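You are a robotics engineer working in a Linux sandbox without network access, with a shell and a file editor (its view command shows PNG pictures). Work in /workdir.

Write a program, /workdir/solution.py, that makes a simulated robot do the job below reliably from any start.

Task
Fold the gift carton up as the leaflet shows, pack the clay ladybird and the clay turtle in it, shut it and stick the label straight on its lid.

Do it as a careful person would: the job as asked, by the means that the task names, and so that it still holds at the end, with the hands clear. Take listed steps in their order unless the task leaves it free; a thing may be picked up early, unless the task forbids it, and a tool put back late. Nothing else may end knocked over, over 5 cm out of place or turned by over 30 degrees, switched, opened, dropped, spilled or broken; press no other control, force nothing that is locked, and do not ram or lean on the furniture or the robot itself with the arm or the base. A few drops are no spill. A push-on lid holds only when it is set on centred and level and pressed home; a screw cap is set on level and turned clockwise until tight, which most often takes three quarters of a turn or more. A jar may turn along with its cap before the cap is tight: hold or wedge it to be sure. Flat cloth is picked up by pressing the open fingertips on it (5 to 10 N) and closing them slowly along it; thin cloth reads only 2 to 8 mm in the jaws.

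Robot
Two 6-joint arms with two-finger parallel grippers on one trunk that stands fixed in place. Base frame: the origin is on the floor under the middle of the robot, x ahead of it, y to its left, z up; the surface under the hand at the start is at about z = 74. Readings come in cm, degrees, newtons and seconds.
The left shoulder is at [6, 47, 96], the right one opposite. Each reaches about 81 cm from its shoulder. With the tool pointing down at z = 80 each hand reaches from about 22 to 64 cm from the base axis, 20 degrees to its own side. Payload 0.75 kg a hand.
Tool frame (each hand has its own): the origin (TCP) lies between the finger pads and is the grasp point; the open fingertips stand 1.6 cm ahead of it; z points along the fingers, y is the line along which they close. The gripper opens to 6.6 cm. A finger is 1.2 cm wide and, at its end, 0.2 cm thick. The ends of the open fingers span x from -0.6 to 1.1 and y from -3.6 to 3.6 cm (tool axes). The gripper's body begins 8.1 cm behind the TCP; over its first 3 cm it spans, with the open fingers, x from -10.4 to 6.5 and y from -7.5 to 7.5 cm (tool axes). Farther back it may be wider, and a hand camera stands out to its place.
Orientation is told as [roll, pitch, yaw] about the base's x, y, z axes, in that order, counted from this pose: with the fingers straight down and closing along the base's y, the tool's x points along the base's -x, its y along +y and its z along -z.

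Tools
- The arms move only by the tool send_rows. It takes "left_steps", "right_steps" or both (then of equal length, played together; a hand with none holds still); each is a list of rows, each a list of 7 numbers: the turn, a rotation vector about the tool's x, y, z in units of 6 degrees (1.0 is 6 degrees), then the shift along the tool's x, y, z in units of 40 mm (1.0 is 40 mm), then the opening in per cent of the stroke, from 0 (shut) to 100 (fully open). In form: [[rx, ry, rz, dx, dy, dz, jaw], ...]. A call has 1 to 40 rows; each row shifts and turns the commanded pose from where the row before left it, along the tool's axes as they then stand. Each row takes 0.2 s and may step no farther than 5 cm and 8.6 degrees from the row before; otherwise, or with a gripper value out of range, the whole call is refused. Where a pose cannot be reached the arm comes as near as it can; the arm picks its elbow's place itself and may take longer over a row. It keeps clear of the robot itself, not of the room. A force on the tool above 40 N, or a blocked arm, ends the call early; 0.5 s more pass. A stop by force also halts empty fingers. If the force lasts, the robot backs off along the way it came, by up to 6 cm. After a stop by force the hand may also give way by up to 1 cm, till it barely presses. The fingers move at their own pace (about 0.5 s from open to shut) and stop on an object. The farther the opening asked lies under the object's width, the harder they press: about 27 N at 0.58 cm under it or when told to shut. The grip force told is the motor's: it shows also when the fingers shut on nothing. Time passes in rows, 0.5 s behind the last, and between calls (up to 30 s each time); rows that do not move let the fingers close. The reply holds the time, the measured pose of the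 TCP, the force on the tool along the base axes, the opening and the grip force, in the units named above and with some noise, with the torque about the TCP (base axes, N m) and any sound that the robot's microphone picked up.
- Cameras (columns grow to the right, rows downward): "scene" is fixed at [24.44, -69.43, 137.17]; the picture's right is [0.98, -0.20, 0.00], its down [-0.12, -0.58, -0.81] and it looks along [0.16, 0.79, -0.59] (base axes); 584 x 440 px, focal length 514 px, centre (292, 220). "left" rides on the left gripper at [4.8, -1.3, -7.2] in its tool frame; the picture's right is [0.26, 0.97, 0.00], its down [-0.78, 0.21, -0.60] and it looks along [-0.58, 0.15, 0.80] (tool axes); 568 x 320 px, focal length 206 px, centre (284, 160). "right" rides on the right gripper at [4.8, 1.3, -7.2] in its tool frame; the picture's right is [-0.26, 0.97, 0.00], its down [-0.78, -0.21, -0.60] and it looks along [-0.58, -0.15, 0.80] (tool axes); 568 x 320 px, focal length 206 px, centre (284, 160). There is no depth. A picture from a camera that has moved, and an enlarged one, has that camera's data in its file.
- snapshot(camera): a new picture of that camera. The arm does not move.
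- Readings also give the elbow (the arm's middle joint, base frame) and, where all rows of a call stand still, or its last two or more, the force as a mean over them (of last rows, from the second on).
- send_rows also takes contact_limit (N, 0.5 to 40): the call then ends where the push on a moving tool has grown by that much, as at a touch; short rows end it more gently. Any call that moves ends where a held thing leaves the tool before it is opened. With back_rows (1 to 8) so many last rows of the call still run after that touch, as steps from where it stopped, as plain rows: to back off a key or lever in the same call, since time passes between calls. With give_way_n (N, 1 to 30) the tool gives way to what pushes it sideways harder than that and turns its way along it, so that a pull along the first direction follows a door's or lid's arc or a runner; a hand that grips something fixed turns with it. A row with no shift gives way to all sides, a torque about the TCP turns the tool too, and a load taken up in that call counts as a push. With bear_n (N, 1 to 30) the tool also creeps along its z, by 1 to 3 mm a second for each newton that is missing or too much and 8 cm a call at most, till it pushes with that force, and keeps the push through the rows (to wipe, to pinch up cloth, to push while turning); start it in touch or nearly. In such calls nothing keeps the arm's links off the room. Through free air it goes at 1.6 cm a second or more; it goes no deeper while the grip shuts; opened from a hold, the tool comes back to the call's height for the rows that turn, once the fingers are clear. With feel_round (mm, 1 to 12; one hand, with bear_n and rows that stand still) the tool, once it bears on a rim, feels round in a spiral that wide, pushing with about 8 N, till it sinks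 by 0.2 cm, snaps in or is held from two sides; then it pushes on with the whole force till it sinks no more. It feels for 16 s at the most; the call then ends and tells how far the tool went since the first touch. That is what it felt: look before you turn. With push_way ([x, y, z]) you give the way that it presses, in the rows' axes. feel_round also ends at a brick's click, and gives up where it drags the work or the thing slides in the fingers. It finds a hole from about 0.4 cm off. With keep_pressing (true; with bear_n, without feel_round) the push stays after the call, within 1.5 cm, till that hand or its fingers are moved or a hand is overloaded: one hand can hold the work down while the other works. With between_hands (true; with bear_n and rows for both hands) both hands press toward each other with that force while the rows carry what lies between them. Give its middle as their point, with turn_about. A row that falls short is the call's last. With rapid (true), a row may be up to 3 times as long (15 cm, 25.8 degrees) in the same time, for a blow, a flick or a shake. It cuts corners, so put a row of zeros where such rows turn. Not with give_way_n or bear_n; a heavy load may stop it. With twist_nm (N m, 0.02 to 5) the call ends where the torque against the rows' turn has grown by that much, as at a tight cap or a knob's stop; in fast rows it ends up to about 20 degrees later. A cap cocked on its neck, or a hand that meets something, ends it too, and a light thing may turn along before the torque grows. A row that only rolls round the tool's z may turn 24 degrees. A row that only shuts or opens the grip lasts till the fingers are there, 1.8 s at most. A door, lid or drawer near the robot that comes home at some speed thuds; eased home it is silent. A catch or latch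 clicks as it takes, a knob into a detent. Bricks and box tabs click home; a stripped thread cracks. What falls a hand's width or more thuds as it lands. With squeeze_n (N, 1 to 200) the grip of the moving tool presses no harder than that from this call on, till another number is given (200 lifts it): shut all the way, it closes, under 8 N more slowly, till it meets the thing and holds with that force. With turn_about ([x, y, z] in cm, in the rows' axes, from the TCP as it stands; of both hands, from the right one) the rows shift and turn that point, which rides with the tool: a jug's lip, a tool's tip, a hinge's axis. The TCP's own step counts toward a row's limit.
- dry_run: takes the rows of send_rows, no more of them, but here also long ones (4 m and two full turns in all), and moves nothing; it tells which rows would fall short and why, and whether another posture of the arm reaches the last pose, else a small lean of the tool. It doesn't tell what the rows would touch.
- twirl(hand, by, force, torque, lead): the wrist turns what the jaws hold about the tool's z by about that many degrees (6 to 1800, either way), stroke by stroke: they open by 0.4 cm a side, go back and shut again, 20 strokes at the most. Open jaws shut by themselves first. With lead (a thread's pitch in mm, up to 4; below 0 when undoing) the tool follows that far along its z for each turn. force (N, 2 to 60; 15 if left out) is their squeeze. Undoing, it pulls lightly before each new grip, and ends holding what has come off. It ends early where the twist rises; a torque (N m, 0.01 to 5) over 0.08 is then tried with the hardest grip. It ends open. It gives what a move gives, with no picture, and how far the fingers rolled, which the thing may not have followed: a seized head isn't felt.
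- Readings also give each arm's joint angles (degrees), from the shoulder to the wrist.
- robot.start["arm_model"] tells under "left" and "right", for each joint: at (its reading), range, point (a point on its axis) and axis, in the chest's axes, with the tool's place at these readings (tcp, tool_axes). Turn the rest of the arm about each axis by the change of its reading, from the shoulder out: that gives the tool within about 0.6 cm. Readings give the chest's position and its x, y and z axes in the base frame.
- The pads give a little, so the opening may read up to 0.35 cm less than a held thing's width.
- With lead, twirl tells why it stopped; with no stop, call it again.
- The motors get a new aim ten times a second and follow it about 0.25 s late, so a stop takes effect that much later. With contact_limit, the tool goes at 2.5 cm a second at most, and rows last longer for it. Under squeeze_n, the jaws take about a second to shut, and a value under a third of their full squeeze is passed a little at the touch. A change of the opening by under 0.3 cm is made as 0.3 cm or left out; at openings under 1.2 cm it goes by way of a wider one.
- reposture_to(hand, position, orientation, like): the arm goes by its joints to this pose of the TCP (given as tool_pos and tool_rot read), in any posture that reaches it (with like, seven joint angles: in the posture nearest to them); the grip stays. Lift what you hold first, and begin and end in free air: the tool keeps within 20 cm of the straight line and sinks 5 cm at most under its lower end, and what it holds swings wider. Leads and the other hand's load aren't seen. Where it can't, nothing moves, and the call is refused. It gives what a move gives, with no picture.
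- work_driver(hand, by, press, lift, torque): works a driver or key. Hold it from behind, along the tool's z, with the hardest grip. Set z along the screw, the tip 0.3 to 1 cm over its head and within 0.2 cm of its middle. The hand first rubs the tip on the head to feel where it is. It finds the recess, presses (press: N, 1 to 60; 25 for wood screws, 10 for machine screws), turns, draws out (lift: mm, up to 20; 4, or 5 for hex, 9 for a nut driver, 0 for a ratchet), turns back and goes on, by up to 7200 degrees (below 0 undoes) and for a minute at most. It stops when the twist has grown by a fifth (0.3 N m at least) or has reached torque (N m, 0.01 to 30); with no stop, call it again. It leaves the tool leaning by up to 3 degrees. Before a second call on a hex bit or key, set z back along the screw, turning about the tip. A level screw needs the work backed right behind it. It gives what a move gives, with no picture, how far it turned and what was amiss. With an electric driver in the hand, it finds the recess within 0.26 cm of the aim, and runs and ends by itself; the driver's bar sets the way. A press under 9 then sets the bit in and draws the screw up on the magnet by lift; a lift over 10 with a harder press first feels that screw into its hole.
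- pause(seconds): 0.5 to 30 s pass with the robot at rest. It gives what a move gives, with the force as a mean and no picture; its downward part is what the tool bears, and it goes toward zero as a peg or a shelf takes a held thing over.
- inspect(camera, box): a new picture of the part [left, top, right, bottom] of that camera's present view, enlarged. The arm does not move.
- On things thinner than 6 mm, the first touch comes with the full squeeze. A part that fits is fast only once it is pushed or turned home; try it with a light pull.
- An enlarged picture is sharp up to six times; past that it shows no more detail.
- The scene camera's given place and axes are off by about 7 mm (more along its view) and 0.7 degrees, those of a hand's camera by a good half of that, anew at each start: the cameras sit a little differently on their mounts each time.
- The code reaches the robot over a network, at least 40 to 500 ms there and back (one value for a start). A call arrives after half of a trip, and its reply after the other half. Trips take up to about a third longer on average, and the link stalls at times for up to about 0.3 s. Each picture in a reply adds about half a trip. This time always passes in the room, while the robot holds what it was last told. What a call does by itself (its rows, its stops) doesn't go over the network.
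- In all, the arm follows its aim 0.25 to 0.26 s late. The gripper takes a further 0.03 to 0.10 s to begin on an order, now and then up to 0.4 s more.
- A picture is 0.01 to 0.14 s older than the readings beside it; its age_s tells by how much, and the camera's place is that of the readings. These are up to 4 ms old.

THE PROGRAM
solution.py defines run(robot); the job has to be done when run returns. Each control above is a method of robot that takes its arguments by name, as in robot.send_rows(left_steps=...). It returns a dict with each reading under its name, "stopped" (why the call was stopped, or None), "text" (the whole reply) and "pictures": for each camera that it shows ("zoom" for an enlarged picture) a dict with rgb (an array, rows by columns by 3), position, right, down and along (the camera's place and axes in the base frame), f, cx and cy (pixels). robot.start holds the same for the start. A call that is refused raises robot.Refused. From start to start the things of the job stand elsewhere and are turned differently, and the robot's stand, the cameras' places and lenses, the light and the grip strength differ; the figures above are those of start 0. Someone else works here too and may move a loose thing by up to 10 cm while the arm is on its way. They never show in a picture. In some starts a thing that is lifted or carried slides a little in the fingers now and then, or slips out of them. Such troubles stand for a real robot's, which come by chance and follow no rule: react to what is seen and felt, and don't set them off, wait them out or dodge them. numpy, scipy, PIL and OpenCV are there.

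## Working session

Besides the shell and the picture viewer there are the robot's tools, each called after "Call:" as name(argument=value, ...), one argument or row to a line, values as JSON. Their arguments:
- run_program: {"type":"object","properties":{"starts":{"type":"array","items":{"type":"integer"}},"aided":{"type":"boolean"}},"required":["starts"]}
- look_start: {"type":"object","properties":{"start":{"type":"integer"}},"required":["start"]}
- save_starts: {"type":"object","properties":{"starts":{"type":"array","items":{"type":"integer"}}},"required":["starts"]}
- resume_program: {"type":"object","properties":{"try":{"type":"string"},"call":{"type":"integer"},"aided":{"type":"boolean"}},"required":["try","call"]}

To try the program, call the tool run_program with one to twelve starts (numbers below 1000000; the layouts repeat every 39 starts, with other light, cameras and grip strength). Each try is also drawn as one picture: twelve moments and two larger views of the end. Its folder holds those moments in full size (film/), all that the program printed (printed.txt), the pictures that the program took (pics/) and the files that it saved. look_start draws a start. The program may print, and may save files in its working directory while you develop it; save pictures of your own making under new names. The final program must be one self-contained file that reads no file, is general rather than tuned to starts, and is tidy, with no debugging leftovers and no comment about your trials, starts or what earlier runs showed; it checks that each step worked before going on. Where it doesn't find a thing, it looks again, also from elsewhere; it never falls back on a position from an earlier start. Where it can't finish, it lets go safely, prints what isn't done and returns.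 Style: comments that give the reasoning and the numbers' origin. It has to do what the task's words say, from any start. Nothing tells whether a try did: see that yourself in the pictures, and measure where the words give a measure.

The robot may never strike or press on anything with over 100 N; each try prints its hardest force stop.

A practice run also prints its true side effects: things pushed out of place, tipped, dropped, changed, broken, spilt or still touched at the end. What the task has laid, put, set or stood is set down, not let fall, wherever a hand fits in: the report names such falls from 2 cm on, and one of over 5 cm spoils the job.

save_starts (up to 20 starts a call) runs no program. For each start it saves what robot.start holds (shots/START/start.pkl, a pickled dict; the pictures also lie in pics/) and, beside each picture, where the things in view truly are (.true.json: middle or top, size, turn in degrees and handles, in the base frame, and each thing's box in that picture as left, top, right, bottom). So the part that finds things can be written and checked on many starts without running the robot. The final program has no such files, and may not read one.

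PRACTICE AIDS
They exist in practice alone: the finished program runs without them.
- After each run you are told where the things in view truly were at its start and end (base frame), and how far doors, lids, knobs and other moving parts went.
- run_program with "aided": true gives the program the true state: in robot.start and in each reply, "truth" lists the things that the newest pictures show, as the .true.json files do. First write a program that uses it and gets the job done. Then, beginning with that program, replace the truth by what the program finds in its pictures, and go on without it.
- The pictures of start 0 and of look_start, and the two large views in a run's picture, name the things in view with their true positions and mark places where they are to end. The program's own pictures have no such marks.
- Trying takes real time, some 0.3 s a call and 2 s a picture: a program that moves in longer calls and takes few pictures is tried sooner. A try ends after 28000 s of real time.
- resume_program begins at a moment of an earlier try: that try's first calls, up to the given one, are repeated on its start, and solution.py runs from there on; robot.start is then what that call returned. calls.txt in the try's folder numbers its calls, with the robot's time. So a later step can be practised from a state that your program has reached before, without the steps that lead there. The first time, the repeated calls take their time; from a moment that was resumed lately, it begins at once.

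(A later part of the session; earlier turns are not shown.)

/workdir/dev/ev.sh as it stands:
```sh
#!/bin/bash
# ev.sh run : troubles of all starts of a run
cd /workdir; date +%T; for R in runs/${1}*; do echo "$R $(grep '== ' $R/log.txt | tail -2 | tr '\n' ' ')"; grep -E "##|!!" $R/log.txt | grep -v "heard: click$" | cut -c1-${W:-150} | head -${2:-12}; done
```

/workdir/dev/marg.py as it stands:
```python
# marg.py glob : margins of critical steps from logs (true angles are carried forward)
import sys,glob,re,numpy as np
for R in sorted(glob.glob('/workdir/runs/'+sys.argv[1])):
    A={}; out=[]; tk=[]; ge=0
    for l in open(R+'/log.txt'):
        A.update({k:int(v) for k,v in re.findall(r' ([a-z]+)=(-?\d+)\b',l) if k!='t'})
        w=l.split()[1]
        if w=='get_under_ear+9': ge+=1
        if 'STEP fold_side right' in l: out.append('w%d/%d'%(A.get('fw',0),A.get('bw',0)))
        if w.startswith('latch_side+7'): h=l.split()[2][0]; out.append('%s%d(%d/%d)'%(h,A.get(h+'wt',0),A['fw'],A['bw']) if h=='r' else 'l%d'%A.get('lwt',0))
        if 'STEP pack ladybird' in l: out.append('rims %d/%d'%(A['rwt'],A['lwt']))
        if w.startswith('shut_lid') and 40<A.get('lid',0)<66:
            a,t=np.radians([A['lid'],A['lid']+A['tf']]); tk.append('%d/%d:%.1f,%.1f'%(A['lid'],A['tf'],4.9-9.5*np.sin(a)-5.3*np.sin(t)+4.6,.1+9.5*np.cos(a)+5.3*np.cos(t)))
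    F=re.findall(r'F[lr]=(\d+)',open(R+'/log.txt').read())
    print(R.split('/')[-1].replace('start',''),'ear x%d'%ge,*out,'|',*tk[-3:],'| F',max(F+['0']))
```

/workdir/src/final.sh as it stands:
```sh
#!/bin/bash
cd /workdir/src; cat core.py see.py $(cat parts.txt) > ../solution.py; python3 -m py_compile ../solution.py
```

Call:
run_program(
  starts=[41,47,58,60,62,63,65,67,71,72],
  aided=true,
)

```text
start 41: the program ran to its end; ended at 963 s after 378 calls; force stops 0; side effects: none; picture: runs/065_start41/film.png
truly, at the start (base frame, cm): gift carton middle [33.2, -2.0, 74.7], turned -90.0 degrees; clay ladybird middle [47.2, 24.2, 75.5], turned 162.0 degrees; gift carton inside top [33.6, -2.0, 74.9], turned -90.0 degrees; clay turtle middle [36.4, 30.0, 75.5], turned 124.0 degrees; label middle [43.5, -34.1, 82.1], turned -90.0 degrees; gift carton left inner wall middle [33.3, 15.7, 74.7], turned to -0.0 degrees (shut 90.0, open 0.0); gift carton left wall top middle [33.3, 12.5, 74.7], turned to -0.0 degrees (shut 90.0, open 0.0); gift carton left back ear middle [40.9, 8.0, 74.7], turned to 0.0 degrees (shut 90.0, open 0.0); gift carton left outer wall middle [33.2, 9.3, 74.7], turned to 0.0 degrees (shut 90.0, open 0.0); gift carton left lid wing middle [48.8, 7.2, 74.7], turned to 0.0 degrees (shut 90.0, open 0.0); gift carton left front ear middle [25.5, 8.1, 74.7], turned to -0.0 degrees (shut 90.0, open 0.0); gift carton back wall middle [41.0, -2.1, 74.7], turned to -0.0 degrees (shut 90.0, open 0.0); blue craft board middle [40.7, -2.1, 74.3], turned -90.0 degrees; gift carton lid middle [48.7, -2.1, 74.7], turned to -0.0 degrees (shut 90.0, open 0.0); gift carton front wall middle [25.4, -2.0, 74.7], turned to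 0.0 degrees (shut 90.0, open 0.0); gift carton right front ear middle [25.4, -12.1, 74.7], turned to -0.0 degrees (shut 90.0, open 0.0)
truly, at the end (base frame, cm): gift carton inside top [39.2, 5.4, 74.9], turned -80.0 degrees; label middle [39.0, 3.1, 80.6], turned -80.0 degrees; gift carton lid middle [38.8, 5.3, 80.4], turned to 91.5 degrees (shut 90.0, open 0.0); gift carton right wall top middle [40.2, -2.6, 80.6], turned to 94.0 degrees (shut 90.0, open 0.0); gift carton left wall top middle [37.4, 13.2, 80.6], turned to 93.8 degrees (shut 90.0, open 0.0); gift carton back wall middle [43.5, 6.2, 77.7], turned to 91.3 degrees (shut 90.0, open 0.0); gift carton right lid wing middle [40.1, -1.4, 78.3], turned to 100.4 degrees (shut 90.0, open 0.0); gift carton front wall middle [33.9, 4.5, 77.7], turned to 89.1 degrees (shut 90.0, open 0.0); gift carton right inner wall middle [40.1, -2.2, 77.7], turned to 85.3 degrees (shut 90.0, open 0.0); gift carton left inner wall middle [37.5, 12.9, 77.7], turned to 85.5 degrees (shut 90.0, open 0.0); gift carton right outer wall middle [40.2, -2.9, 77.7], turned to 89.6 degrees (shut 90.0, open 0.0); blue craft board middle [40.6, -2.0, 74.3], turned -90.0 degrees; label feeder middle [48.0, -34.1, 78.3], turned -90.0 degrees; leaflet middle [76.5, 1.0, 87.3], turned -89.0 degrees
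truly, parts that move: gift carton left inner wall turns from 90 (shut) to 0 (open) degrees: -0 at the start, -0 to 109.3 on the way, 85.5 at the end; gift carton left wall top turns from 90 (shut) to 0 (open) degrees: -0 at the start, -0 to 98 on the way, 93.8 at the end; gift carton left back ear turns from 90 (shut) to 0 (open) degrees: 0 at the start, -1.4 to 172 on the way, 89.4 at the end; gift carton left outer wall turns from 90 (shut) to 0 (open) degrees: 0 at the start, -1.3 to 90.3 on the way, 89.5 at the end; gift carton left lid wing turns from 90 (shut) to 0 (open) degrees: 0 at the start, -4 to 172 on the way, 100.9 at the end; gift carton left front ear turns from 90 (shut) to 0 (open) degrees: -0 at the start, -4.1 to 172 on the way, 89.4 at the end; gift carton back wall turns from 90 (shut) to 0 (open) degrees: -0 at the start, -0 to 137.7 on the way, 91.3 at the end; gift carton lid turns from 90 (shut) to 0 (open) degrees: -0 at the start, -11.3 to 91.5 on the way, 91.5 at the end
Done.

start 47: the program ran to its end; ended at 982 s after 382 calls; force stops 0; side effects: none; picture: runs/065_start47/film.png
truly, at the start (base frame, cm): gift carton middle [33.7, 5.8, 74.7], turned -90.0 degrees; clay ladybird middle [53.0, 28.3, 75.5], turned 159.0 degrees; gift carton inside top [34.1, 5.8, 74.9], turned -90.0 degrees; clay turtle middle [42.0, 32.2, 75.5], turned -28.0 degrees; label middle [44.3, -26.2, 82.1], turned -90.0 degrees; gift carton right outer wall middle [33.7, -5.5, 74.7], turned to 0.0 degrees (shut 90.0, open 0.0); gift carton right wall top middle [33.7, -8.8, 74.7], turned to -0.0 degrees (shut 90.0, open 0.0); gift carton right back ear middle [41.4, -4.3, 74.7], turned to 0.0 degrees (shut 90.0, open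 0.0); gift carton right front ear middle [26.0, -4.4, 74.7], turned to -0.0 degrees (shut 90.0, open 0.0); gift carton right inner wall middle [33.7, -12.0, 74.7], turned to -0.0 degrees (shut 90.0, open 0.0); gift carton back wall middle [41.5, 5.8, 74.7], turned to -0.0 degrees (shut 90.0, open 0.0); blue craft board middle [41.2, 5.8, 74.3], turned -90.0 degrees; gift carton front wall middle [25.8, 5.8, 74.7], turned to 0.0 degrees (shut 90.0, open 0.0); gift carton right lid wing middle [49.2, -3.5, 74.7], turned to 0.0 degrees (shut 90.0, open 0.0); gift carton lid middle [49.2, 5.8, 74.7], turned to -0.0 degrees (shut 90.0, open 0.0); gift carton left inner wall middle [33.6, 23.6, 74.7], turned to -0.0 degrees (shut 90.0, open 0.0)
truly, at the end (base frame, cm): label middle [37.4, 5.8, 80.6], turned -80.0 degrees; gift carton lid middle [37.0, 7.8, 80.4], turned to 91.5 degrees (shut 90.0, open 0.0); gift carton right wall top middle [38.6, 0.0, 80.6], turned to 94.0 degrees (shut 90.0, open 0.0); gift carton left wall top middle [35.4, 15.7, 80.6], turned to 93.8 degrees (shut 90.0, open 0.0); gift carton back wall middle [41.7, 8.8, 77.7], turned to 91.3 degrees (shut 90.0, open 0.0); gift carton right lid wing middle [38.5, 1.2, 78.3], turned to 100.3 degrees (shut 90.0, open 0.0); gift carton front wall middle [32.2, 6.8, 77.7], turned to 89.2 degrees (shut 90.0, open 0.0); gift carton right inner wall middle [38.6, 0.3, 77.7], turned to 85.3 degrees (shut 90.0, open 0.0); gift carton left inner wall middle [35.4, 15.3, 77.7], turned to 85.5 degrees (shut 90.0, open 0.0); gift carton right outer wall middle [38.7, -0.4, 77.7], turned to 89.6 degrees (shut 90.0, open 0.0); gift carton left outer wall middle [35.3, 16.0, 77.7], turned to 89.5 degrees (shut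 90.0, open 0.0); blue craft board middle [41.1, 5.8, 74.3], turned -90.0 degrees; label feeder middle [48.8, -26.2, 78.3], turned -90.0 degrees; leaflet middle [76.1, 1.8, 87.3], turned -89.0 degrees
truly, parts that move: gift carton right outer wall turns from 90 (shut) to 0 (open) degrees: 0 at the start, -5.1 to 91.5 on the way, 89.6 at the end; gift carton right wall top turns from 90 (shut) to 0 (open) degrees: -0 at the start, -0 to 95.6 on the way, 94 at the end; gift carton right back ear turns from 90 (shut) to 0 (open) degrees: 0 at the start, -1.7 to 172 on the way, 89.4 at the end; gift carton right front ear turns from 90 (shut) to 0 (open) degrees: -0 at the start, -1.2 to 172 on the way, 89.4 at the end; gift carton right inner wall turns from 90 (shut) to 0 (open) degrees: -0 at the start, -0 to 109.3 on the way, 85.3 at the end; gift carton back wall turns from 90 (shut) to 0 (open) degrees: -0 at the start, -0 to 136.3 on the way, 91.3 at the end; gift carton front wall turns from 90 (shut) to 0 (open) degrees: 0 at the start, 0 to 137.3 on the way, 89.2 at the end; gift carton right lid wing turns from 90 (shut) to 0 (open) degrees: 0 at the start, -2.2 to 172 on the way, 100.3 at the end
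Done.

start 58: the program ran to its end; ended at 906 s after 369 calls; force stops 0; side effects: none; picture: runs/065_start58/film.png
truly, at the start (base frame, cm): gift carton middle [28.0, -4.2, 74.7], turned -90.0 degrees; clay ladybird middle [37.4, 23.8, 75.5], turned -30.0 degrees; gift carton inside top [28.4, -4.2, 74.9], turned -90.0 degrees; clay turtle middle [31.9, 34.8, 75.5], turned -32.0 degrees; label middle [38.6, -36.1, 82.1], turned -90.0 degrees; gift carton left inner wall middle [28.0, 13.6, 74.7], turned to -0.0 degrees (shut 90.0, open 0.0); gift carton left wall top middle [28.0, 10.4, 74.7], turned to -0.0 degrees (shut 90.0, open 0.0); gift carton left back ear middle [35.7, 6.0, 74.7], turned to 0.0 degrees (shut 90.0, open 0.0); gift carton left outer wall middle [28.0, 7.1, 74.7], turned to 0.0 degrees (shut 90.0, open 0.0); gift carton left lid wing middle [43.5, 5.2, 74.7], turned to 0.0 degrees (shut 90.0, open 0.0); gift carton left front ear middle [20.3, 6.0, 74.7], turned to -0.0 degrees (shut 90.0, open 0.0); gift carton back wall middle [35.9, -4.1, 74.7], turned to -0.0 degrees (shut 90.0, open 0.0); blue craft board middle [35.5, -4.1, 74.3], turned -90.0 degrees; gift carton lid middle [43.6, -4.1, 74.7], turned to -0.0 degrees (shut 90.0, open 0.0); gift carton right outer wall middle [28.0, -15.5, 74.7], turned to 0.0 degrees (shut 90.0, open 0.0); gift carton right front ear middle [20.3, -14.3, 74.7], turned to -0.0 degrees (shut 90.0, open 0.0)
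truly, at the end (base frame, cm): gift carton inside top [39.4, 5.5, 74.9], turned -80.0 degrees; label middle [39.2, 3.4, 80.6], turned -81.0 degrees; gift carton lid middle [39.0, 5.4, 80.4], turned to 91.5 degrees (shut 90.0, open 0.0); gift carton left wall top middle [37.6, 13.3, 80.6], turned to 94.0 degrees (shut 90.0, open 0.0); gift carton right wall top middle [40.3, -2.5, 80.6], turned to 93.6 degrees (shut 90.0, open 0.0); gift carton back wall middle [43.7, 6.2, 77.7], turned to 91.3 degrees (shut 90.0, open 0.0); gift carton right lid wing middle [40.2, -1.3, 78.3], turned to 100.8 degrees (shut 90.0, open 0.0); gift carton front wall middle [34.1, 4.6, 77.7], turned to 89.1 degrees (shut 90.0, open 0.0); gift carton left inner wall middle [37.7, 12.9, 77.7], turned to 85.3 degrees (shut 90.0, open 0.0); gift carton right inner wall middle [40.2, -2.1, 77.7], turned to 85.7 degrees (shut 90.0, open 0.0); gift carton left outer wall middle [37.6, 13.6, 77.7], turned to 89.5 degrees (shut 90.0, open 0.0); gift carton right outer wall middle [40.3, -2.9, 77.7], turned to 89.6 degrees (shut 90.0, open 0.0); blue craft board middle [35.5, -4.1, 74.3], turned -90.0 degrees; label feeder middle [43.2, -36.1, 78.3], turned -90.0 degrees; leaflet middle [70.3, -2.2, 87.3], turned -88.0 degrees
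truly, parts that move: gift carton left inner wall turns from 90 (shut) to 0 (open) degrees: -0 at the start, -0 to 109 on the way, 85.3 at the end; gift carton left wall top turns from 90 (shut) to 0 (open) degrees: -0 at the start, -0.1 to 98.8 on the way, 94 at the end; gift carton left back ear turns from 90 (shut) to 0 (open) degrees: 0 at the start, -4.4 to 172 on the way, 89.4 at the end; gift carton left outer wall turns from 90 (shut) to 0 (open) degrees: 0 at the start, -1.7 to 90.5 on the way, 89.5 at the end; gift carton left lid wing turns from 90 (shut) to 0 (open) degrees: 0 at the start, -4.2 to 172 on the way, 100 at the end; gift carton left front ear turns from 90 (shut) to 0 (open) degrees: -0 at the start, -2.8 to 172 on the way, 89.4 at the end; gift carton back wall turns from 90 (shut) to 0 (open) degrees: -0 at the start, -0 to 136.2 on the way, 91.3 at the end; gift carton lid turns from 90 (shut) to 0 (open) degrees: -0 at the start, -13.3 to 91.5 on the way, 91.5 at the end
Done.

start 60: the program ran to its end; ended at 912 s after 346 calls; force stops 0; side effects: none; picture: runs/065_start60/film.png
truly, at the start (base frame, cm): gift carton middle [33.7, 8.6, 74.7], turned -90.0 degrees; clay ladybird middle [54.2, 34.5, 75.5], turned -157.0 degrees; gift carton inside top [34.1, 8.6, 74.9], turned -90.0 degrees; clay turtle middle [40.0, 47.4, 75.5], turned -40.0 degrees; label middle [44.2, -23.4, 82.1], turned -90.0 degrees; gift carton right front ear middle [26.0, -1.5, 74.7], turned to -0.0 degrees (shut 90.0, open 0.0); gift carton right outer wall middle [33.7, -2.7, 74.7], turned to 0.0 degrees (shut 90.0, open 0.0); gift carton right wall top middle [33.7, -6.0, 74.7], turned to -0.0 degrees (shut 90.0, open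 0.0); gift carton right inner wall middle [33.7, -9.2, 74.7], turned to -0.0 degrees (shut 90.0, open 0.0); gift carton left inner wall middle [33.7, 26.4, 74.7], turned to -0.0 degrees (shut 90.0, open 0.0); gift carton front wall middle [25.9, 8.6, 74.7], turned to 0.0 degrees (shut 90.0, open 0.0); gift carton right back ear middle [41.4, -1.5, 74.7], turned to 0.0 degrees (shut 90.0, open 0.0); gift carton left wall top middle [33.7, 23.2, 74.7], turned to -0.0 degrees (shut 90.0, open 0.0); gift carton left back ear middle [41.4, 18.7, 74.7], turned to 0.0 degrees (shut 90.0, open 0.0); gift carton left lid wing middle [49.2, 17.9, 74.7], turned to 0.0 degrees (shut 90.0, open 0.0); gift carton left outer wall middle [33.7, 19.9, 74.7], turned to 0.0 degrees (shut 90.0, open 0.0)
truly, at the end (base frame, cm): gift carton inside top [39.4, 10.8, 74.9], turned -80.0 degrees; label middle [39.5, 8.8, 80.6], turned -80.0 degrees; gift carton lid middle [39.1, 10.8, 80.4], turned to 91.5 degrees (shut 90.0, open 0.0); gift carton right wall top middle [40.4, 2.9, 80.6], turned to 93.8 degrees (shut 90.0, open 0.0); gift carton left wall top middle [37.6, 18.7, 80.6], turned to 94.2 degrees (shut 90.0, open 0.0); gift carton back wall middle [43.8, 11.6, 77.7], turned to 91.2 degrees (shut 90.0, open 0.0); gift carton right lid wing middle [40.4, 4.1, 78.3], turned to 100.8 degrees (shut 90.0, open 0.0); gift carton tuck flap middle [34.5, 10.0, 77.6], turned to 88.1 degrees (shut 90.0, open 0.0); gift carton front wall middle [34.2, 9.9, 77.7], turned to 89.2 degrees (shut 90.0, open 0.0); gift carton right inner wall middle [40.4, 3.3, 77.7], turned to 85.5 degrees (shut 90.0, open 0.0); gift carton left inner wall middle [37.7, 18.3, 77.7], turned to 85.0 degrees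 (shut 90.0, open 0.0); gift carton right outer wall middle [40.5, 2.6, 77.7], turned to 89.6 degrees (shut 90.0, open 0.0); gift carton left outer wall middle [37.6, 19.0, 77.7], turned to 89.6 degrees (shut 90.0, open 0.0); blue craft board middle [41.1, 8.6, 74.3], turned -90.0 degrees; label feeder middle [48.7, -23.4, 78.3], turned -90.0 degrees; leaflet middle [76.1, 11.0, 87.3], turned -88.0 degrees
truly, parts that move: gift carton right front ear turns from 90 (shut) to 0 (open) degrees: -0 at the start, -1.3 to 172 on the way, 89.5 at the end; gift carton right outer wall turns from 90 (shut) to 0 (open) degrees: 0 at the start, -4.9 to 90.4 on the way, 89.6 at the end; gift carton right wall top turns from 90 (shut) to 0 (open) degrees: -0 at the start, -0 to 95.7 on the way, 93.8 at the end; gift carton right inner wall turns from 90 (shut) to 0 (open) degrees: -0 at the start, -0 to 110 on the way, 85.5 at the end; gift carton left inner wall turns from 90 (shut) to 0 (open) degrees: -0 at the start, -0 to 109.7 on the way, 85 at the end; gift carton front wall turns from 90 (shut) to 0 (open) degrees: 0 at the start, 0 to 136.6 on the way, 89.2 at the end; gift carton right back ear turns from 90 (shut) to 0 (open) degrees: 0 at the start, -0.5 to 172 on the way, 89.6 at the end; gift carton left wall top turns from 90 (shut) to 0 (open) degrees: -0 at the start, -0.2 to 98.7 on the way, 94.2 at the end
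Done.

start 62: the program ran to its end; ended at 909 s after 371 calls; force stops 0; side effects: none; picture: runs/065_start62/film.png
truly, at the start (base frame, cm): gift carton middle [28.7, -2.8, 74.7], turned -90.0 degrees; clay ladybird middle [42.6, 33.1, 75.5], turned -10.0 degrees; gift carton inside top [29.1, -2.8, 74.9], turned -90.0 degrees; clay turtle middle [36.9, 23.8, 75.5], turned 35.0 degrees; label middle [39.3, -34.8, 82.1], turned -90.0 degrees; gift carton right back ear middle [36.4, -12.9, 74.7], turned to 0.0 degrees (shut 90.0, open 0.0); gift carton right outer wall middle [28.7, -14.1, 74.7], turned to 0.0 degrees (shut 90.0, open 0.0); gift carton right wall top middle [28.7, -17.4, 74.7], turned to -0.0 degrees (shut 90.0, open 0.0); gift carton right inner wall middle [28.7, -20.6, 74.7], turned to -0.0 degrees (shut 90.0, open 0.0); gift carton back wall middle [36.5, -2.8, 74.7], turned to -0.0 degrees (shut 90.0, open 0.0); gift carton right lid wing middle [44.2, -12.1, 74.7], turned to 0.0 degrees (shut 90.0, open 0.0); blue craft board middle [36.2, -2.8, 74.3], turned -90.0 degrees; gift carton right front ear middle [21.0, -12.9, 74.7], turned to -0.0 degrees (shut 90.0, open 0.0); gift carton left inner wall middle [28.6, 15.0, 74.7], turned to -0.0 degrees (shut 90.0, open 0.0); gift carton lid middle [44.2, -2.7, 74.7], turned to -0.0 degrees (shut 90.0, open 0.0); gift carton left wall top middle [28.6, 11.8, 74.7], turned to -0.0 degrees (shut 90.0, open 0.0)
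truly, at the end (base frame, cm): gift carton inside top [38.4, 5.8, 74.9], turned -79.0 degrees; label middle [38.4, 3.7, 80.6], turned -79.0 degrees; gift carton lid middle [38.0, 5.8, 80.4], turned to 91.5 degrees (shut 90.0, open 0.0); gift carton left wall top middle [36.5, 13.6, 80.6], turned to 93.8 degrees (shut 90.0, open 0.0); gift carton right wall top middle [39.5, -2.1, 80.6], turned to 92.1 degrees (shut 90.0, open 0.0); gift carton back wall middle [42.7, 6.7, 77.7], turned to 91.3 degrees (shut 90.0, open 0.0); gift carton right lid wing middle [39.4, -0.9, 78.3], turned to 100.1 degrees (shut 90.0, open 0.0); gift carton front wall middle [33.1, 4.8, 77.7], turned to 89.2 degrees (shut 90.0, open 0.0); gift carton left inner wall middle [36.6, 13.3, 77.7], turned to 85.5 degrees (shut 90.0, open 0.0); gift carton right inner wall middle [39.4, -1.7, 77.8], turned to 87.2 degrees (shut 90.0, open 0.0); gift carton right outer wall middle [39.5, -2.4, 77.7], turned to 89.5 degrees (shut 90.0, open 0.0); blue craft board middle [36.1, -2.8, 74.3], turned -90.0 degrees; label feeder middle [43.9, -34.7, 78.3], turned -90.0 degrees; leaflet middle [69.8, 3.6, 87.3], turned -91.0 degrees
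truly, parts that move: gift carton right back ear turns from 90 (shut) to 0 (open) degrees: 0 at the start, -3 to 172 on the way, 89.6 at the end; gift carton right outer wall turns from 90 (shut) to 0 (open) degrees: 0 at the start, -5.7 to 90.5 on the way, 89.5 at the end; gift carton right wall top turns from 90 (shut) to 0 (open) degrees: -0 at the start, -0 to 93.3 on the way, 92.1 at the end; gift carton right inner wall turns from 90 (shut) to 0 (open) degrees: -0 at the start, -0 to 110.2 on the way, 87.2 at the end; gift carton back wall turns from 90 (shut) to 0 (open) degrees: -0 at the start, -0 to 137.1 on the way, 91.3 at the end; gift carton right lid wing turns from 90 (shut) to 0 (open) degrees: 0 at the start, -1.6 to 172 on the way, 100.1 at the end; gift carton right front ear turns from 90 (shut) to 0 (open) degrees: -0 at the start, -1.3 to 172 on the way, 89.6 at the end; gift carton left inner wall turns from 90 (shut) to 0 (open) degrees: -0 at the start, -0 to 109.4 on the way, 85.5 at the end
Done.

start 63: the program ran to its end; ended at 934 s after 356 calls; force stops 0; side effects: none; picture: runs/065_start63/film.png
truly, at the start (base frame, cm): gift carton middle [29.0, 6.3, 74.7], turned -90.0 degrees; clay ladybird middle [32.4, 46.0, 75.5], turned 153.0 degrees; gift carton inside top [29.4, 6.2, 74.9], turned -90.0 degrees; clay turtle middle [41.7, 39.8, 75.5], turned 177.0 degrees; label middle [39.4, -25.8, 82.1], turned -90.0 degrees; gift carton right back ear middle [36.7, -3.9, 74.7], turned to 0.0 degrees (shut 90.0, open 0.0); gift carton right outer wall middle [29.0, -5.0, 74.7], turned to 0.0 degrees (shut 90.0, open 0.0); gift carton right wall top middle [29.0, -8.3, 74.7], turned to -0.0 degrees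 (shut 90.0, open 0.0); gift carton right lid wing middle [44.5, -3.2, 74.7], turned to 0.0 degrees (shut 90.0, open 0.0); gift carton back wall middle [36.9, 6.2, 74.7], turned to -0.0 degrees (shut 90.0, open 0.0); blue craft board middle [36.5, 6.2, 74.3], turned -90.0 degrees; gift carton right inner wall middle [29.0, -11.5, 74.7], turned to -0.0 degrees (shut 90.0, open 0.0); gift carton lid middle [44.6, 6.2, 74.7], turned to -0.0 degrees (shut 90.0, open 0.0); gift carton right front ear middle [21.3, -3.8, 74.7], turned to -0.0 degrees (shut 90.0, open 0.0); gift carton front wall middle [21.2, 6.3, 74.7], turned to 0.0 degrees (shut 90.0, open 0.0); gift carton tuck flap middle [51.9, 6.1, 74.7], turned to -0.0 degrees (shut 90.0, open 0.0)
truly, at the end (base frame, cm): gift carton inside top [38.5, 8.1, 74.9], turned -79.0 degrees; label middle [38.7, 5.9, 80.6], turned -79.0 degrees; gift carton lid middle [38.2, 8.0, 80.4], turned to 91.5 degrees (shut 90.0, open 0.0); gift carton left wall top middle [36.6, 15.9, 80.6], turned to 94.1 degrees (shut 90.0, open 0.0); gift carton right wall top middle [39.7, 0.2, 80.6], turned to 93.0 degrees (shut 90.0, open 0.0); gift carton back wall middle [42.9, 9.0, 77.7], turned to 91.3 degrees (shut 90.0, open 0.0); gift carton right lid wing middle [39.6, 1.4, 78.3], turned to 101.2 degrees (shut 90.0, open 0.0); gift carton tuck flap middle [33.6, 7.2, 77.6], turned to 88.1 degrees (shut 90.0, open 0.0); gift carton front wall middle [33.3, 7.1, 77.7], turned to 89.1 degrees (shut 90.0, open 0.0); gift carton left inner wall middle [36.7, 15.5, 77.7], turned to 85.2 degrees (shut 90.0, open 0.0); gift carton right inner wall middle [39.6, 0.5, 77.7], turned to 86.3 degrees (shut 90.0, open 0.0); gift carton left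 outer wall middle [36.6, 16.2, 77.7], turned to 89.6 degrees (shut 90.0, open 0.0); gift carton right outer wall middle [39.7, -0.2, 77.7], turned to 89.6 degrees (shut 90.0, open 0.0); blue craft board middle [36.5, 6.2, 74.3], turned -90.0 degrees; label feeder middle [44.0, -25.9, 78.3], turned -90.0 degrees; leaflet middle [72.3, 9.5, 87.3], turned -89.0 degrees
truly, parts that move: gift carton right back ear turns from 90 (shut) to 0 (open) degrees: 0 at the start, -1.9 to 172 on the way, 89.8 at the end; gift carton right outer wall turns from 90 (shut) to 0 (open) degrees: 0 at the start, -5.4 to 91.6 on the way, 89.6 at the end; gift carton right wall top turns from 90 (shut) to 0 (open) degrees: -0 at the start, -0 to 94.3 on the way, 93 at the end; gift carton right lid wing turns from 90 (shut) to 0 (open) degrees: 0 at the start, -2.3 to 172 on the way, 101.2 at the end; gift carton back wall turns from 90 (shut) to 0 (open) degrees: -0 at the start, -0 to 136.6 on the way, 91.3 at the end; gift carton right inner wall turns from 90 (shut) to 0 (open) degrees: -0 at the start, -0 to 110.3 on the way, 86.3 at the end; gift carton lid turns from 90 (shut) to 0 (open) degrees: -0 at the start, -11 to 91.5 on the way, 91.5 at the end; gift carton right front ear turns from 90 (shut) to 0 (open) degrees: -0 at the start, -1.3 to 172 on the way, 89.8 at the end
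Done.

start 65: the program ran to its end; ended at 878 s after 347 calls; force stops 0; side effects: none; picture: runs/065_start65/film.png
truly, at the start (base frame, cm): gift carton middle [33.6, 4.6, 74.7], turned -91.0 degrees; clay ladybird middle [49.9, 32.0, 75.5], turned -129.0 degrees; gift carton inside top [34.0, 4.6, 74.9], turned -91.0 degrees; clay turtle middle [49.6, 23.3, 75.5], turned -160.0 degrees; label middle [43.7, -27.5, 82.1], turned -91.0 degrees; gift carton left inner wall middle [33.8, 22.4, 74.7], turned to -0.0 degrees (shut 90.0, open 0.0); gift carton right wall top middle [33.4, -10.0, 74.7], turned to -0.0 degrees (shut 90.0, open 0.0); gift carton right inner wall middle [33.3, -13.2, 74.7], turned to -0.0 degrees (shut 90.0, open 0.0); gift carton right outer wall middle [33.4, -6.7, 74.7], turned to 0.0 degrees (shut 90.0, open 0.0); gift carton left wall top middle [33.8, 19.2, 74.7], turned to -0.0 degrees (shut 90.0, open 0.0); gift carton left back ear middle [41.4, 14.6, 74.7], turned to 0.0 degrees (shut 90.0, open 0.0); gift carton left outer wall middle [33.8, 15.9, 74.7], turned to 0.0 degrees (shut 90.0, open 0.0); gift carton right back ear middle [41.2, -5.6, 74.7], turned to 0.0 degrees (shut 90.0, open 0.0); gift carton right front ear middle [25.8, -5.4, 74.7], turned to -0.0 degrees (shut 90.0, open 0.0); gift carton left lid wing middle [49.3, 13.7, 74.7], turned to 0.0 degrees (shut 90.0, open 0.0); gift carton left front ear middle [26.0, 14.8, 74.7], turned to -0.0 degrees (shut 90.0, open 0.0)
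truly, at the end (base frame, cm): gift carton inside top [38.5, 6.9, 74.9], turned -78.0 degrees; label middle [38.5, 4.8, 80.6], turned -78.0 degrees; gift carton lid middle [38.1, 6.8, 80.4], turned to 91.5 degrees (shut 90.0, open 0.0); gift carton right wall top middle [39.8, -1.0, 80.6], turned to 94.0 degrees (shut 90.0, open 0.0); gift carton left wall top middle [36.3, 14.7, 80.6], turned to 93.8 degrees (shut 90.0, open 0.0); gift carton back wall middle [42.8, 7.9, 77.7], turned to 91.3 degrees (shut 90.0, open 0.0); gift carton right lid wing middle [39.7, 0.2, 78.3], turned to 100.6 degrees (shut 90.0, open 0.0); gift carton tuck flap middle [33.5, 5.8, 77.6], turned to 88.1 degrees (shut 90.0, open 0.0); gift carton front wall middle [33.2, 5.8, 77.7], turned to 89.2 degrees (shut 90.0, open 0.0); gift carton right inner wall middle [39.7, -0.6, 77.7], turned to 85.3 degrees (shut 90.0, open 0.0); gift carton left inner wall middle [36.4, 14.3, 77.7], turned to 85.5 degrees (shut 90.0, open 0.0); gift carton right outer wall middle [39.9, -1.3, 77.7], turned to 89.6 degrees (shut 90.0, open 0.0); blue craft board middle [41.0, 4.5, 74.3], turned -91.0 degrees; label feeder middle [48.2, -27.6, 78.3], turned -91.0 degrees; leaflet middle [75.6, 8.3, 87.3], turned -88.0 degrees
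truly, parts that move: gift carton left inner wall turns from 90 (shut) to 0 (open) degrees: -0 at the start, -0.2 to 109.5 on the way, 85.5 at the end; gift carton right wall top turns from 90 (shut) to 0 (open) degrees: -0 at the start, -0 to 95.5 on the way, 94 at the end; gift carton right inner wall turns from 90 (shut) to 0 (open) degrees: -0 at the start, -0 to 109.7 on the way, 85.3 at the end; gift carton right outer wall turns from 90 (shut) to 0 (open) degrees: 0 at the start, -4.9 to 90.7 on the way, 89.6 at the end; gift carton left wall top turns from 90 (shut) to 0 (open) degrees: -0 at the start, -0.4 to 98.8 on the way, 93.8 at the end; gift carton left back ear turns from 90 (shut) to 0 (open) degrees: 0 at the start, -1.3 to 172 on the way, 89.5 at the end; gift carton left outer wall turns from 90 (shut) to 0 (open) degrees: 0 at the start, -1.8 to 90.6 on the way, 89.5 at the end; gift carton right back ear turns from 90 (shut) to 0 (open) degrees: 0 at the start, -0.2 to 172 on the way, 90 at the end
Done.

start 67: the program ran to its end; ended at 948 s after 364 calls; force stops 0; side effects: none; picture: runs/065_start67/film.png
truly, at the start (base frame, cm): gift carton middle [33.4, 4.4, 74.7], turned -90.0 degrees; clay ladybird middle [33.1, 32.7, 75.5], turned 56.0 degrees; gift carton inside top [33.8, 4.4, 74.9], turned -90.0 degrees; clay turtle middle [53.1, 39.1, 75.5], turned 125.0 degrees; label middle [44.0, -27.6, 82.1], turned -90.0 degrees; gift carton right outer wall middle [33.4, -6.9, 74.7], turned to 0.0 degrees (shut 90.0, open 0.0); gift carton right wall top middle [33.4, -10.2, 74.7], turned to -0.0 degrees (shut 90.0, open 0.0); gift carton right inner wall middle [33.4, -13.4, 74.7], turned to -0.0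 degrees (shut 90.0, open 0.0); gift carton right back ear middle [41.1, -5.7, 74.7], turned to 0.0 degrees (shut 90.0, open 0.0); gift carton right front ear middle [25.7, -5.7, 74.7], turned to -0.0 degrees (shut 90.0, open 0.0); gift carton back wall middle [41.3, 4.4, 74.7], turned to -0.0 degrees (shut 90.0, open 0.0); blue craft board middle [40.9, 4.4, 74.3], turned -90.0 degrees; gift carton front wall middle [25.6, 4.4, 74.7], turned to 0.0 degrees (shut 90.0, open 0.0); gift carton right lid wing middle [49.0, -4.9, 74.7], turned to 0.0 degrees (shut 90.0, open 0.0); gift carton lid middle [49.0, 4.4, 74.7], turned to -0.0 degrees (shut 90.0, open 0.0); label feeder middle [48.5, -27.6, 78.3], turned -90.0 degrees
truly, at the end (base frame, cm): gift carton inside top [38.5, 6.3, 74.9], turned -79.0 degrees; label middle [38.4, 4.3, 80.6], turned -79.0 degrees; gift carton lid middle [38.2, 6.2, 80.4], turned to 91.5 degrees (shut 90.0, open 0.0); gift carton left wall top middle [36.6, 14.1, 80.6], turned to 93.5 degrees (shut 90.0, open 0.0); gift carton right wall top middle [39.7, -1.7, 80.6], turned to 94.0 degrees (shut 90.0, open 0.0); gift carton back wall middle [42.9, 7.1, 77.7], turned to 91.3 degrees (shut 90.0, open 0.0); gift carton right lid wing middle [39.6, -0.4, 78.3], turned to 101.0 degrees (shut 90.0, open 0.0); gift carton front wall middle [33.3, 5.3, 77.7], turned to 89.1 degrees (shut 90.0, open 0.0); gift carton left inner wall middle [36.7, 13.7, 77.7], turned to 85.8 degrees (shut 90.0, open 0.0); gift carton right inner wall middle [39.6, -1.3, 77.7], turned to 85.3 degrees (shut 90.0, open 0.0); gift carton left outer wall middle [36.6, 14.4, 77.7], turned to 89.6 degrees (shut 90.0, open 0.0); gift carton right outer wall middle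 [39.7, -2.0, 77.7], turned to 89.6 degrees (shut 90.0, open 0.0); blue craft board middle [40.8, 4.4, 74.3], turned -90.0 degrees; label feeder middle [48.5, -27.6, 78.3], turned -90.0 degrees; leaflet middle [74.5, -2.2, 87.3], turned -89.0 degrees
truly, parts that move: gift carton right outer wall turns from 90 (shut) to 0 (open) degrees: 0 at the start, -4.8 to 91.2 on the way, 89.6 at the end; gift carton right wall top turns from 90 (shut) to 0 (open) degrees: -0 at the start, -0 to 95.7 on the way, 94 at the end; gift carton right inner wall turns from 90 (shut) to 0 (open) degrees: -0 at the start, -0 to 109.5 on the way, 85.3 at the end; gift carton right back ear turns from 90 (shut) to 0 (open) degrees: 0 at the start, -1.1 to 172 on the way, 90 at the end; gift carton right front ear turns from 90 (shut) to 0 (open) degrees: -0 at the start, -1.3 to 172 on the way, 89.9 at the end; gift carton back wall turns from 90 (shut) to 0 (open) degrees: -0 at the start, -0 to 136.1 on the way, 91.3 at the end; gift carton front wall turns from 90 (shut) to 0 (open) degrees: 0 at the start, 0 to 139.7 on the way, 89.1 at the end; gift carton right lid wing turns from 90 (shut) to 0 (open) degrees: 0 at the start, -2.7 to 172 on the way, 101 at the end
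Done.

start 71: the program ran to its end; ended at 1056 s after 366 calls; force stops 0; side effects: none; picture: runs/065_start71/film.png
truly, at the start (base frame, cm): gift carton middle [38.8, -0.9, 74.7], turned -91.0 degrees; clay ladybird middle [42.5, 28.3, 75.5], turned -66.0 degrees; gift carton inside top [39.2, -0.9, 74.9], turned -91.0 degrees; clay turtle middle [57.7, 36.7, 75.5], turned 53.0 degrees; label middle [49.1, -33.0, 82.1], turned -91.0 degrees; gift carton left front ear middle [31.2, 9.3, 74.7], turned to -0.0 degrees (shut 90.0, open 0.0); gift carton left wall top middle [38.9, 13.7, 74.7], turned to -0.0 degrees (shut 90.0, open 0.0); gift carton left inner wall middle [39.0, 16.9, 74.7], turned to -0.0 degrees (shut 90.0, open 0.0); gift carton left outer wall middle [38.9, 10.4, 74.7], turned to 0.0 degrees (shut 90.0, open 0.0); gift carton right front ear middle [31.0, -11.0, 74.7], turned to -0.0 degrees (shut 90.0, open 0.0); gift carton front wall middle [31.0, -0.9, 74.7], turned to 0.0 degrees (shut 90.0, open 0.0); gift carton left back ear middle [46.6, 9.1, 74.7], turned to 0.0 degrees (shut 90.0, open 0.0); gift carton right outer wall middle [38.7, -12.2, 74.7], turned to 0.0 degrees (shut 90.0, open 0.0); gift carton right wall top middle [38.7, -15.5, 74.7], turned to -0.0 degrees (shut 90.0, open 0.0); gift carton right inner wall middle [38.6, -18.7, 74.7], turned to -0.0 degrees (shut 90.0, open 0.0); gift carton right back ear middle [46.4, -11.1, 74.7], turned to 0.0 degrees (shut 90.0, open 0.0)
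truly, at the end (base frame, cm): gift carton inside top [39.4, 5.5, 74.9], turned -79.0 degrees; label middle [39.2, 3.2, 80.6], turned -79.0 degrees; gift carton lid middle [39.1, 5.4, 80.4], turned to 91.5 degrees (shut 90.0, open 0.0); gift carton left wall top middle [37.6, 13.3, 80.6], turned to 93.8 degrees (shut 90.0, open 0.0); gift carton right wall top middle [40.5, -2.5, 80.6], turned to 93.9 degrees (shut 90.0, open 0.0); gift carton back wall middle [43.8, 6.3, 77.7], turned to 91.3 degrees (shut 90.0, open 0.0); gift carton right lid wing middle [40.4, -1.3, 78.3], turned to 101.1 degrees (shut 90.0, open 0.0); gift carton tuck flap middle [34.5, 4.5, 77.6], turned to 88.1 degrees (shut 90.0, open 0.0); gift carton front wall middle [34.2, 4.5, 77.7], turned to 89.2 degrees (shut 90.0, open 0.0); gift carton left inner wall middle [37.6, 12.9, 77.7], turned to 85.5 degrees (shut 90.0, open 0.0); gift carton right inner wall middle [40.5, -2.1, 77.7], turned to 85.4 degrees (shut 90.0, open 0.0); gift carton right outer wall middle [40.6, -2.8, 77.7], turned to 89.6 degrees (shut 90.0, open 0.0); blue craft board middle [46.2, -0.9, 74.3], turned -91.0 degrees; label feeder middle [53.6, -33.0, 78.3], turned -91.0 degrees; leaflet middle [81.6, -1.3, 87.3], turned -87.0 degrees
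truly, parts that move: gift carton left front ear turns from 90 (shut) to 0 (open) degrees: -0 at the start, -7.5 to 172 on the way, 89.4 at the end; gift carton left wall top turns from 90 (shut) to 0 (open) degrees: -0 at the start, -0 to 98.8 on the way, 93.8 at the end; gift carton left inner wall turns from 90 (shut) to 0 (open) degrees: -0 at the start, -0 to 109.4 on the way, 85.5 at the end; gift carton left outer wall turns from 90 (shut) to 0 (open) degrees: 0 at the start, -1.4 to 90.5 on the way, 89.5 at the end; gift carton right front ear turns from 90 (shut) to 0 (open) degrees: -0 at the start, -1.3 to 172 on the way, 89.6 at the end; gift carton front wall turns from 90 (shut) to 0 (open) degrees: 0 at the start, 0 to 140.1 on the way, 89.2 at the end; gift carton left back ear turns from 90 (shut) to 0 (open) degrees: 0 at the start, -1.4 to 172 on the way, 89.4 at the end; gift carton right outer wall turns from 90 (shut) to 0 (open) degrees: 0 at the start, -4.7 to 91.3 on the way, 89.6 at the end
Done.

start 72: the program ran to its end; ended at 1017 s after 357 calls; force stops 0; side effects: none; picture: runs/065_start72/film.png
truly, at the start (base frame, cm): gift carton middle [33.6, 0.0, 74.7], turned -90.0 degrees; clay ladybird middle [50.2, 32.3, 75.5], turned -21.0 degrees; gift carton inside top [34.0, 0.0, 74.9], turned -90.0 degrees; clay turtle middle [51.0, 16.4, 75.5], turned -72.0 degrees; label middle [44.2, -32.0, 82.1], turned -90.0 degrees; gift carton left wall top middle [33.6, 14.6, 74.7], turned to -0.0 degrees (shut 90.0, open 0.0); gift carton left inner wall middle [33.6, 17.8, 74.7], turned to -0.0 degrees (shut 90.0, open 0.0); gift carton left back ear middle [41.3, 10.1, 74.7], turned to 0.0 degrees (shut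 90.0, open 0.0); gift carton left outer wall middle [33.6, 11.3, 74.7], turned to 0.0 degrees (shut 90.0, open 0.0); gift carton left lid wing middle [49.1, 9.3, 74.7], turned to 0.0 degrees (shut 90.0, open 0.0); gift carton left front ear middle [25.9, 10.1, 74.7], turned to -0.0 degrees (shut 90.0, open 0.0); gift carton right outer wall middle [33.6, -11.3, 74.7], turned to 0.0 degrees (shut 90.0, open 0.0); gift carton right wall top middle [33.6, -14.6, 74.7], turned to -0.0 degrees (shut 90.0, open 0.0); gift carton right inner wall middle [33.6, -17.8, 74.7], turned to -0.0 degrees (shut 90.0, open 0.0); gift carton right front ear middle [25.9, -10.2, 74.7], turned to -0.0 degrees (shut 90.0, open 0.0); gift carton back wall middle [41.5, 0.0, 74.7], turned to -0.0 degrees (shut 90.0, open 0.0)
truly, at the end (base frame, cm): gift carton inside top [38.1, 5.5, 74.9], turned -80.0 degrees; label middle [38.1, 3.4, 80.6], turned -79.0 degrees; gift carton lid middle [37.8, 5.4, 80.4], turned to 91.5 degrees (shut 90.0, open 0.0); gift carton left wall top middle [36.3, 13.3, 80.6], turned to 94.2 degrees (shut 90.0, open 0.0); gift carton right wall top middle [39.2, -2.5, 80.6], turned to 94.0 degrees (shut 90.0, open 0.0); gift carton back wall middle [42.5, 6.3, 77.7], turned to 91.3 degrees (shut 90.0, open 0.0); gift carton left lid wing middle [36.7, 12.1, 78.3], turned to 101.5 degrees (shut 90.0, open 0.0); gift carton right lid wing middle [39.1, -1.2, 78.3], turned to 101.6 degrees (shut 90.0, open 0.0); gift carton tuck flap middle [33.2, 4.6, 77.6], turned to 88.1 degrees (shut 90.0, open 0.0); gift carton front wall middle [32.9, 4.5, 77.7], turned to 89.2 degrees (shut 90.0, open 0.0); gift carton left inner wall middle [36.4, 12.9, 77.7], turned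 to 85.1 degrees (shut 90.0, open 0.0); gift carton left outer wall middle [36.2, 13.6, 77.7], turned to 89.6 degrees (shut 90.0, open 0.0); gift carton right inner wall middle [39.1, -2.1, 77.7], turned to 85.3 degrees (shut 90.0, open 0.0); gift carton right outer wall middle [39.2, -2.8, 77.7], turned to 89.6 degrees (shut 90.0, open 0.0); blue craft board middle [41.0, 0.0, 74.3], turned -90.0 degrees; label feeder middle [48.8, -32.0, 78.3], turned -90.0 degrees
truly, parts that move: gift carton left wall top turns from 90 (shut) to 0 (open) degrees: -0 at the start, -0.2 to 98.8 on the way, 94.2 at the end; gift carton left inner wall turns from 90 (shut) to 0 (open) degrees: -0 at the start, -0.1 to 108.9 on the way, 85.1 at the end; gift carton left back ear turns from 90 (shut) to 0 (open) degrees: 0 at the start, -1.9 to 172 on the way, 89.4 at the end; gift carton left outer wall turns from 90 (shut) to 0 (open) degrees: 0 at the start, -1.9 to 90.6 on the way, 89.6 at the end; gift carton left lid wing turns from 90 (shut) to 0 (open) degrees: 0 at the start, -3.7 to 172 on the way, 101.5 at the end; gift carton left front ear turns from 90 (shut) to 0 (open) degrees: -0 at the start, -5.9 to 172 on the way, 89.4 at the end; gift carton right outer wall turns from 90 (shut) to 0 (open) degrees: 0 at the start, -5.1 to 90.6 on the way, 89.6 at the end; gift carton right wall top turns from 90 (shut) to 0 (open) degrees: -0 at the start, -0 to 95.6 on the way, 94 at the end
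Done.
```

```bash
cd /workdir; mkdir -p bak/065; cp src/*.py bak/065/; src/final.sh; dev/ev.sh 065 8; python3 dev/marg.py '065*'; grep -h "F[lr]=3[2-9]" runs/06[35]*/log.txt | awk '{print $2, $NF}' | sort | uniq -c | sort -k2 | awk '{printf "%s %s x%s; ", $2,$3,$1}'
```

```text
00:49:04
runs/065_start41 369 == STEP check_label t=941 00:45:44 378 == END t=963 00:46:02 
206 !! stopped in row 10 (left hand): the held thing left the tool; the commanded pose is now the measured one
runs/065_start47 373 == STEP check_label t=960 00:46:32 382 == END t=981 00:46:50 
217 ## Upset pick_up+13 the jaws missed the ladybird
runs/065_start58 360 == STEP check_label t=884 00:46:32 369 == END t=905 00:46:50 
192 !! stopped in row 3 (left hand): the held thing left the tool; the commanded pose is now the measured one
193 !! REFUSED reposture_to it found no way there; nothing moved
194 !! REFUSED reposture_to it found no way there; nothing moved
231 ## Upset pick_up+8 the turtle was moved
runs/065_start60 337 == STEP check_label t=890 00:45:27 346 == END t=911 00:45:45 
176 !! stopped in row 3 (left hand): the held thing left the tool; the commanded pose is now the measured one
177 !! REFUSED reposture_to it found no way there; nothing moved
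178 !! REFUSED reposture_to it found no way there; nothing moved
runs/065_start62 362 == STEP check_label t=888 00:44:45 371 == END t=909 00:45:02 
runs/065_start63 347 == STEP check_label t=912 00:44:50 356 == END t=934 00:45:08 
199 ## Upset pick_up+8 the ladybird was moved
runs/065_start65 338 == STEP check_label t=856 00:45:10 347 == END t=878 00:45:29 
177 !! stopped in row 10 (left hand): the held thing left the tool; the commanded pose is now the measured one
runs/065_start67 355 == STEP check_label t=925 00:47:02 364 == END t=948 00:47:21 
311 !! stopped in row 3 (left hand): the held thing left the tool; the commanded pose is now the measured one
runs/065_start71 357 == STEP check_label t=1031 00:48:04 366 == END t=1056 00:48:20 
315 !! stopped in row 2 (left hand): the held thing left the tool; the commanded pose is now the measured one
runs/065_start72 348 == STEP check_label t=992 00:47:19 357 == END t=1016 00:47:37 
178 !! stopped in row 4 (left hand): the held thing left the tool; the commanded pose is now the measured one
179 !! REFUSED reposture_to it found no way there; nothing moved
180 !! REFUSED reposture_to it found no way there; nothing moved
065_41 ear x2 w82/80 r76(82/85) l80 rims 91/95 | 44/109:0.5,2.2 48/116:1.0,1.4 59/116:0.9,-0.3 | F 32
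065_47 ear x2 w82/79 r74(82/84) l80 rims 90/95 | 41/114:1.0,2.5 51/114:0.7,1.0 60/114:0.7,-0.4 | F 32
065_58 ear x2 w81/79 r72(81/81) l81 rims 88/95 | 44/112:0.7,2.1 48/114:0.8,1.4 58/115:0.8,-0.1 | F 31
065_60 ear x2 w81/78 r75(81/86) l81 rims 91/95 | 43/116:1.1,2.1 49/116:1.0,1.2 61/116:0.9,-0.6 | F 30
065_62 ear x2 w81/80 r75(81/84) l81 rims 87/95 | 42/116:1.2,2.2 52/116:0.9,0.8 62/116:0.9,-0.7 | F 31
065_63 ear x2 w81/79 r72(81/82) l79 rims 88/95 | 46/108:0.3,1.9 50/116:0.9,1.1 61/116:0.9,-0.6 | F 0
065_65 ear x2 w82/78 r77(82/85) l80 rims 94/90 | 46/111:0.6,1.8 50/116:0.9,1.1 60/116:0.9,-0.4 | F 32
065_67 ear x2 w83/79 r77(83/86) l80 rims 92/95 | 44/116:1.1,2.0 53/116:0.9,0.6 63/116:0.9,-0.9 | F 0
065_71 ear x2 w84/79 r78(84/84) l81 rims 93/94 | 42/115:1.1,2.3 45/115:1.0,1.8 56/115:0.8,0.2 | F 31
065_72 ear x2 w83/78 r74(83/80) l81 rims 90/95 | 47/116:1.0,1.5 56/116:0.9,0.2 63/116:0.9,-0.9 | F 35
get_under_ear+16 Fl=32 x3; get_under_ear+16 Fl=33 x1; get_under_ear+9 Fl=32 x4; get_under_ear+9 Fl=34 x1; pry_up_back_wall+21 Fl=32 x5; pry_up_back_wall+21 Fl=33 x2; pry_up_back_wall+21 Fl=35 x1; pry_up_back_wall+24 Fl=32 x1; pry_up_back_wall+24 Fr=33 x1; 
```

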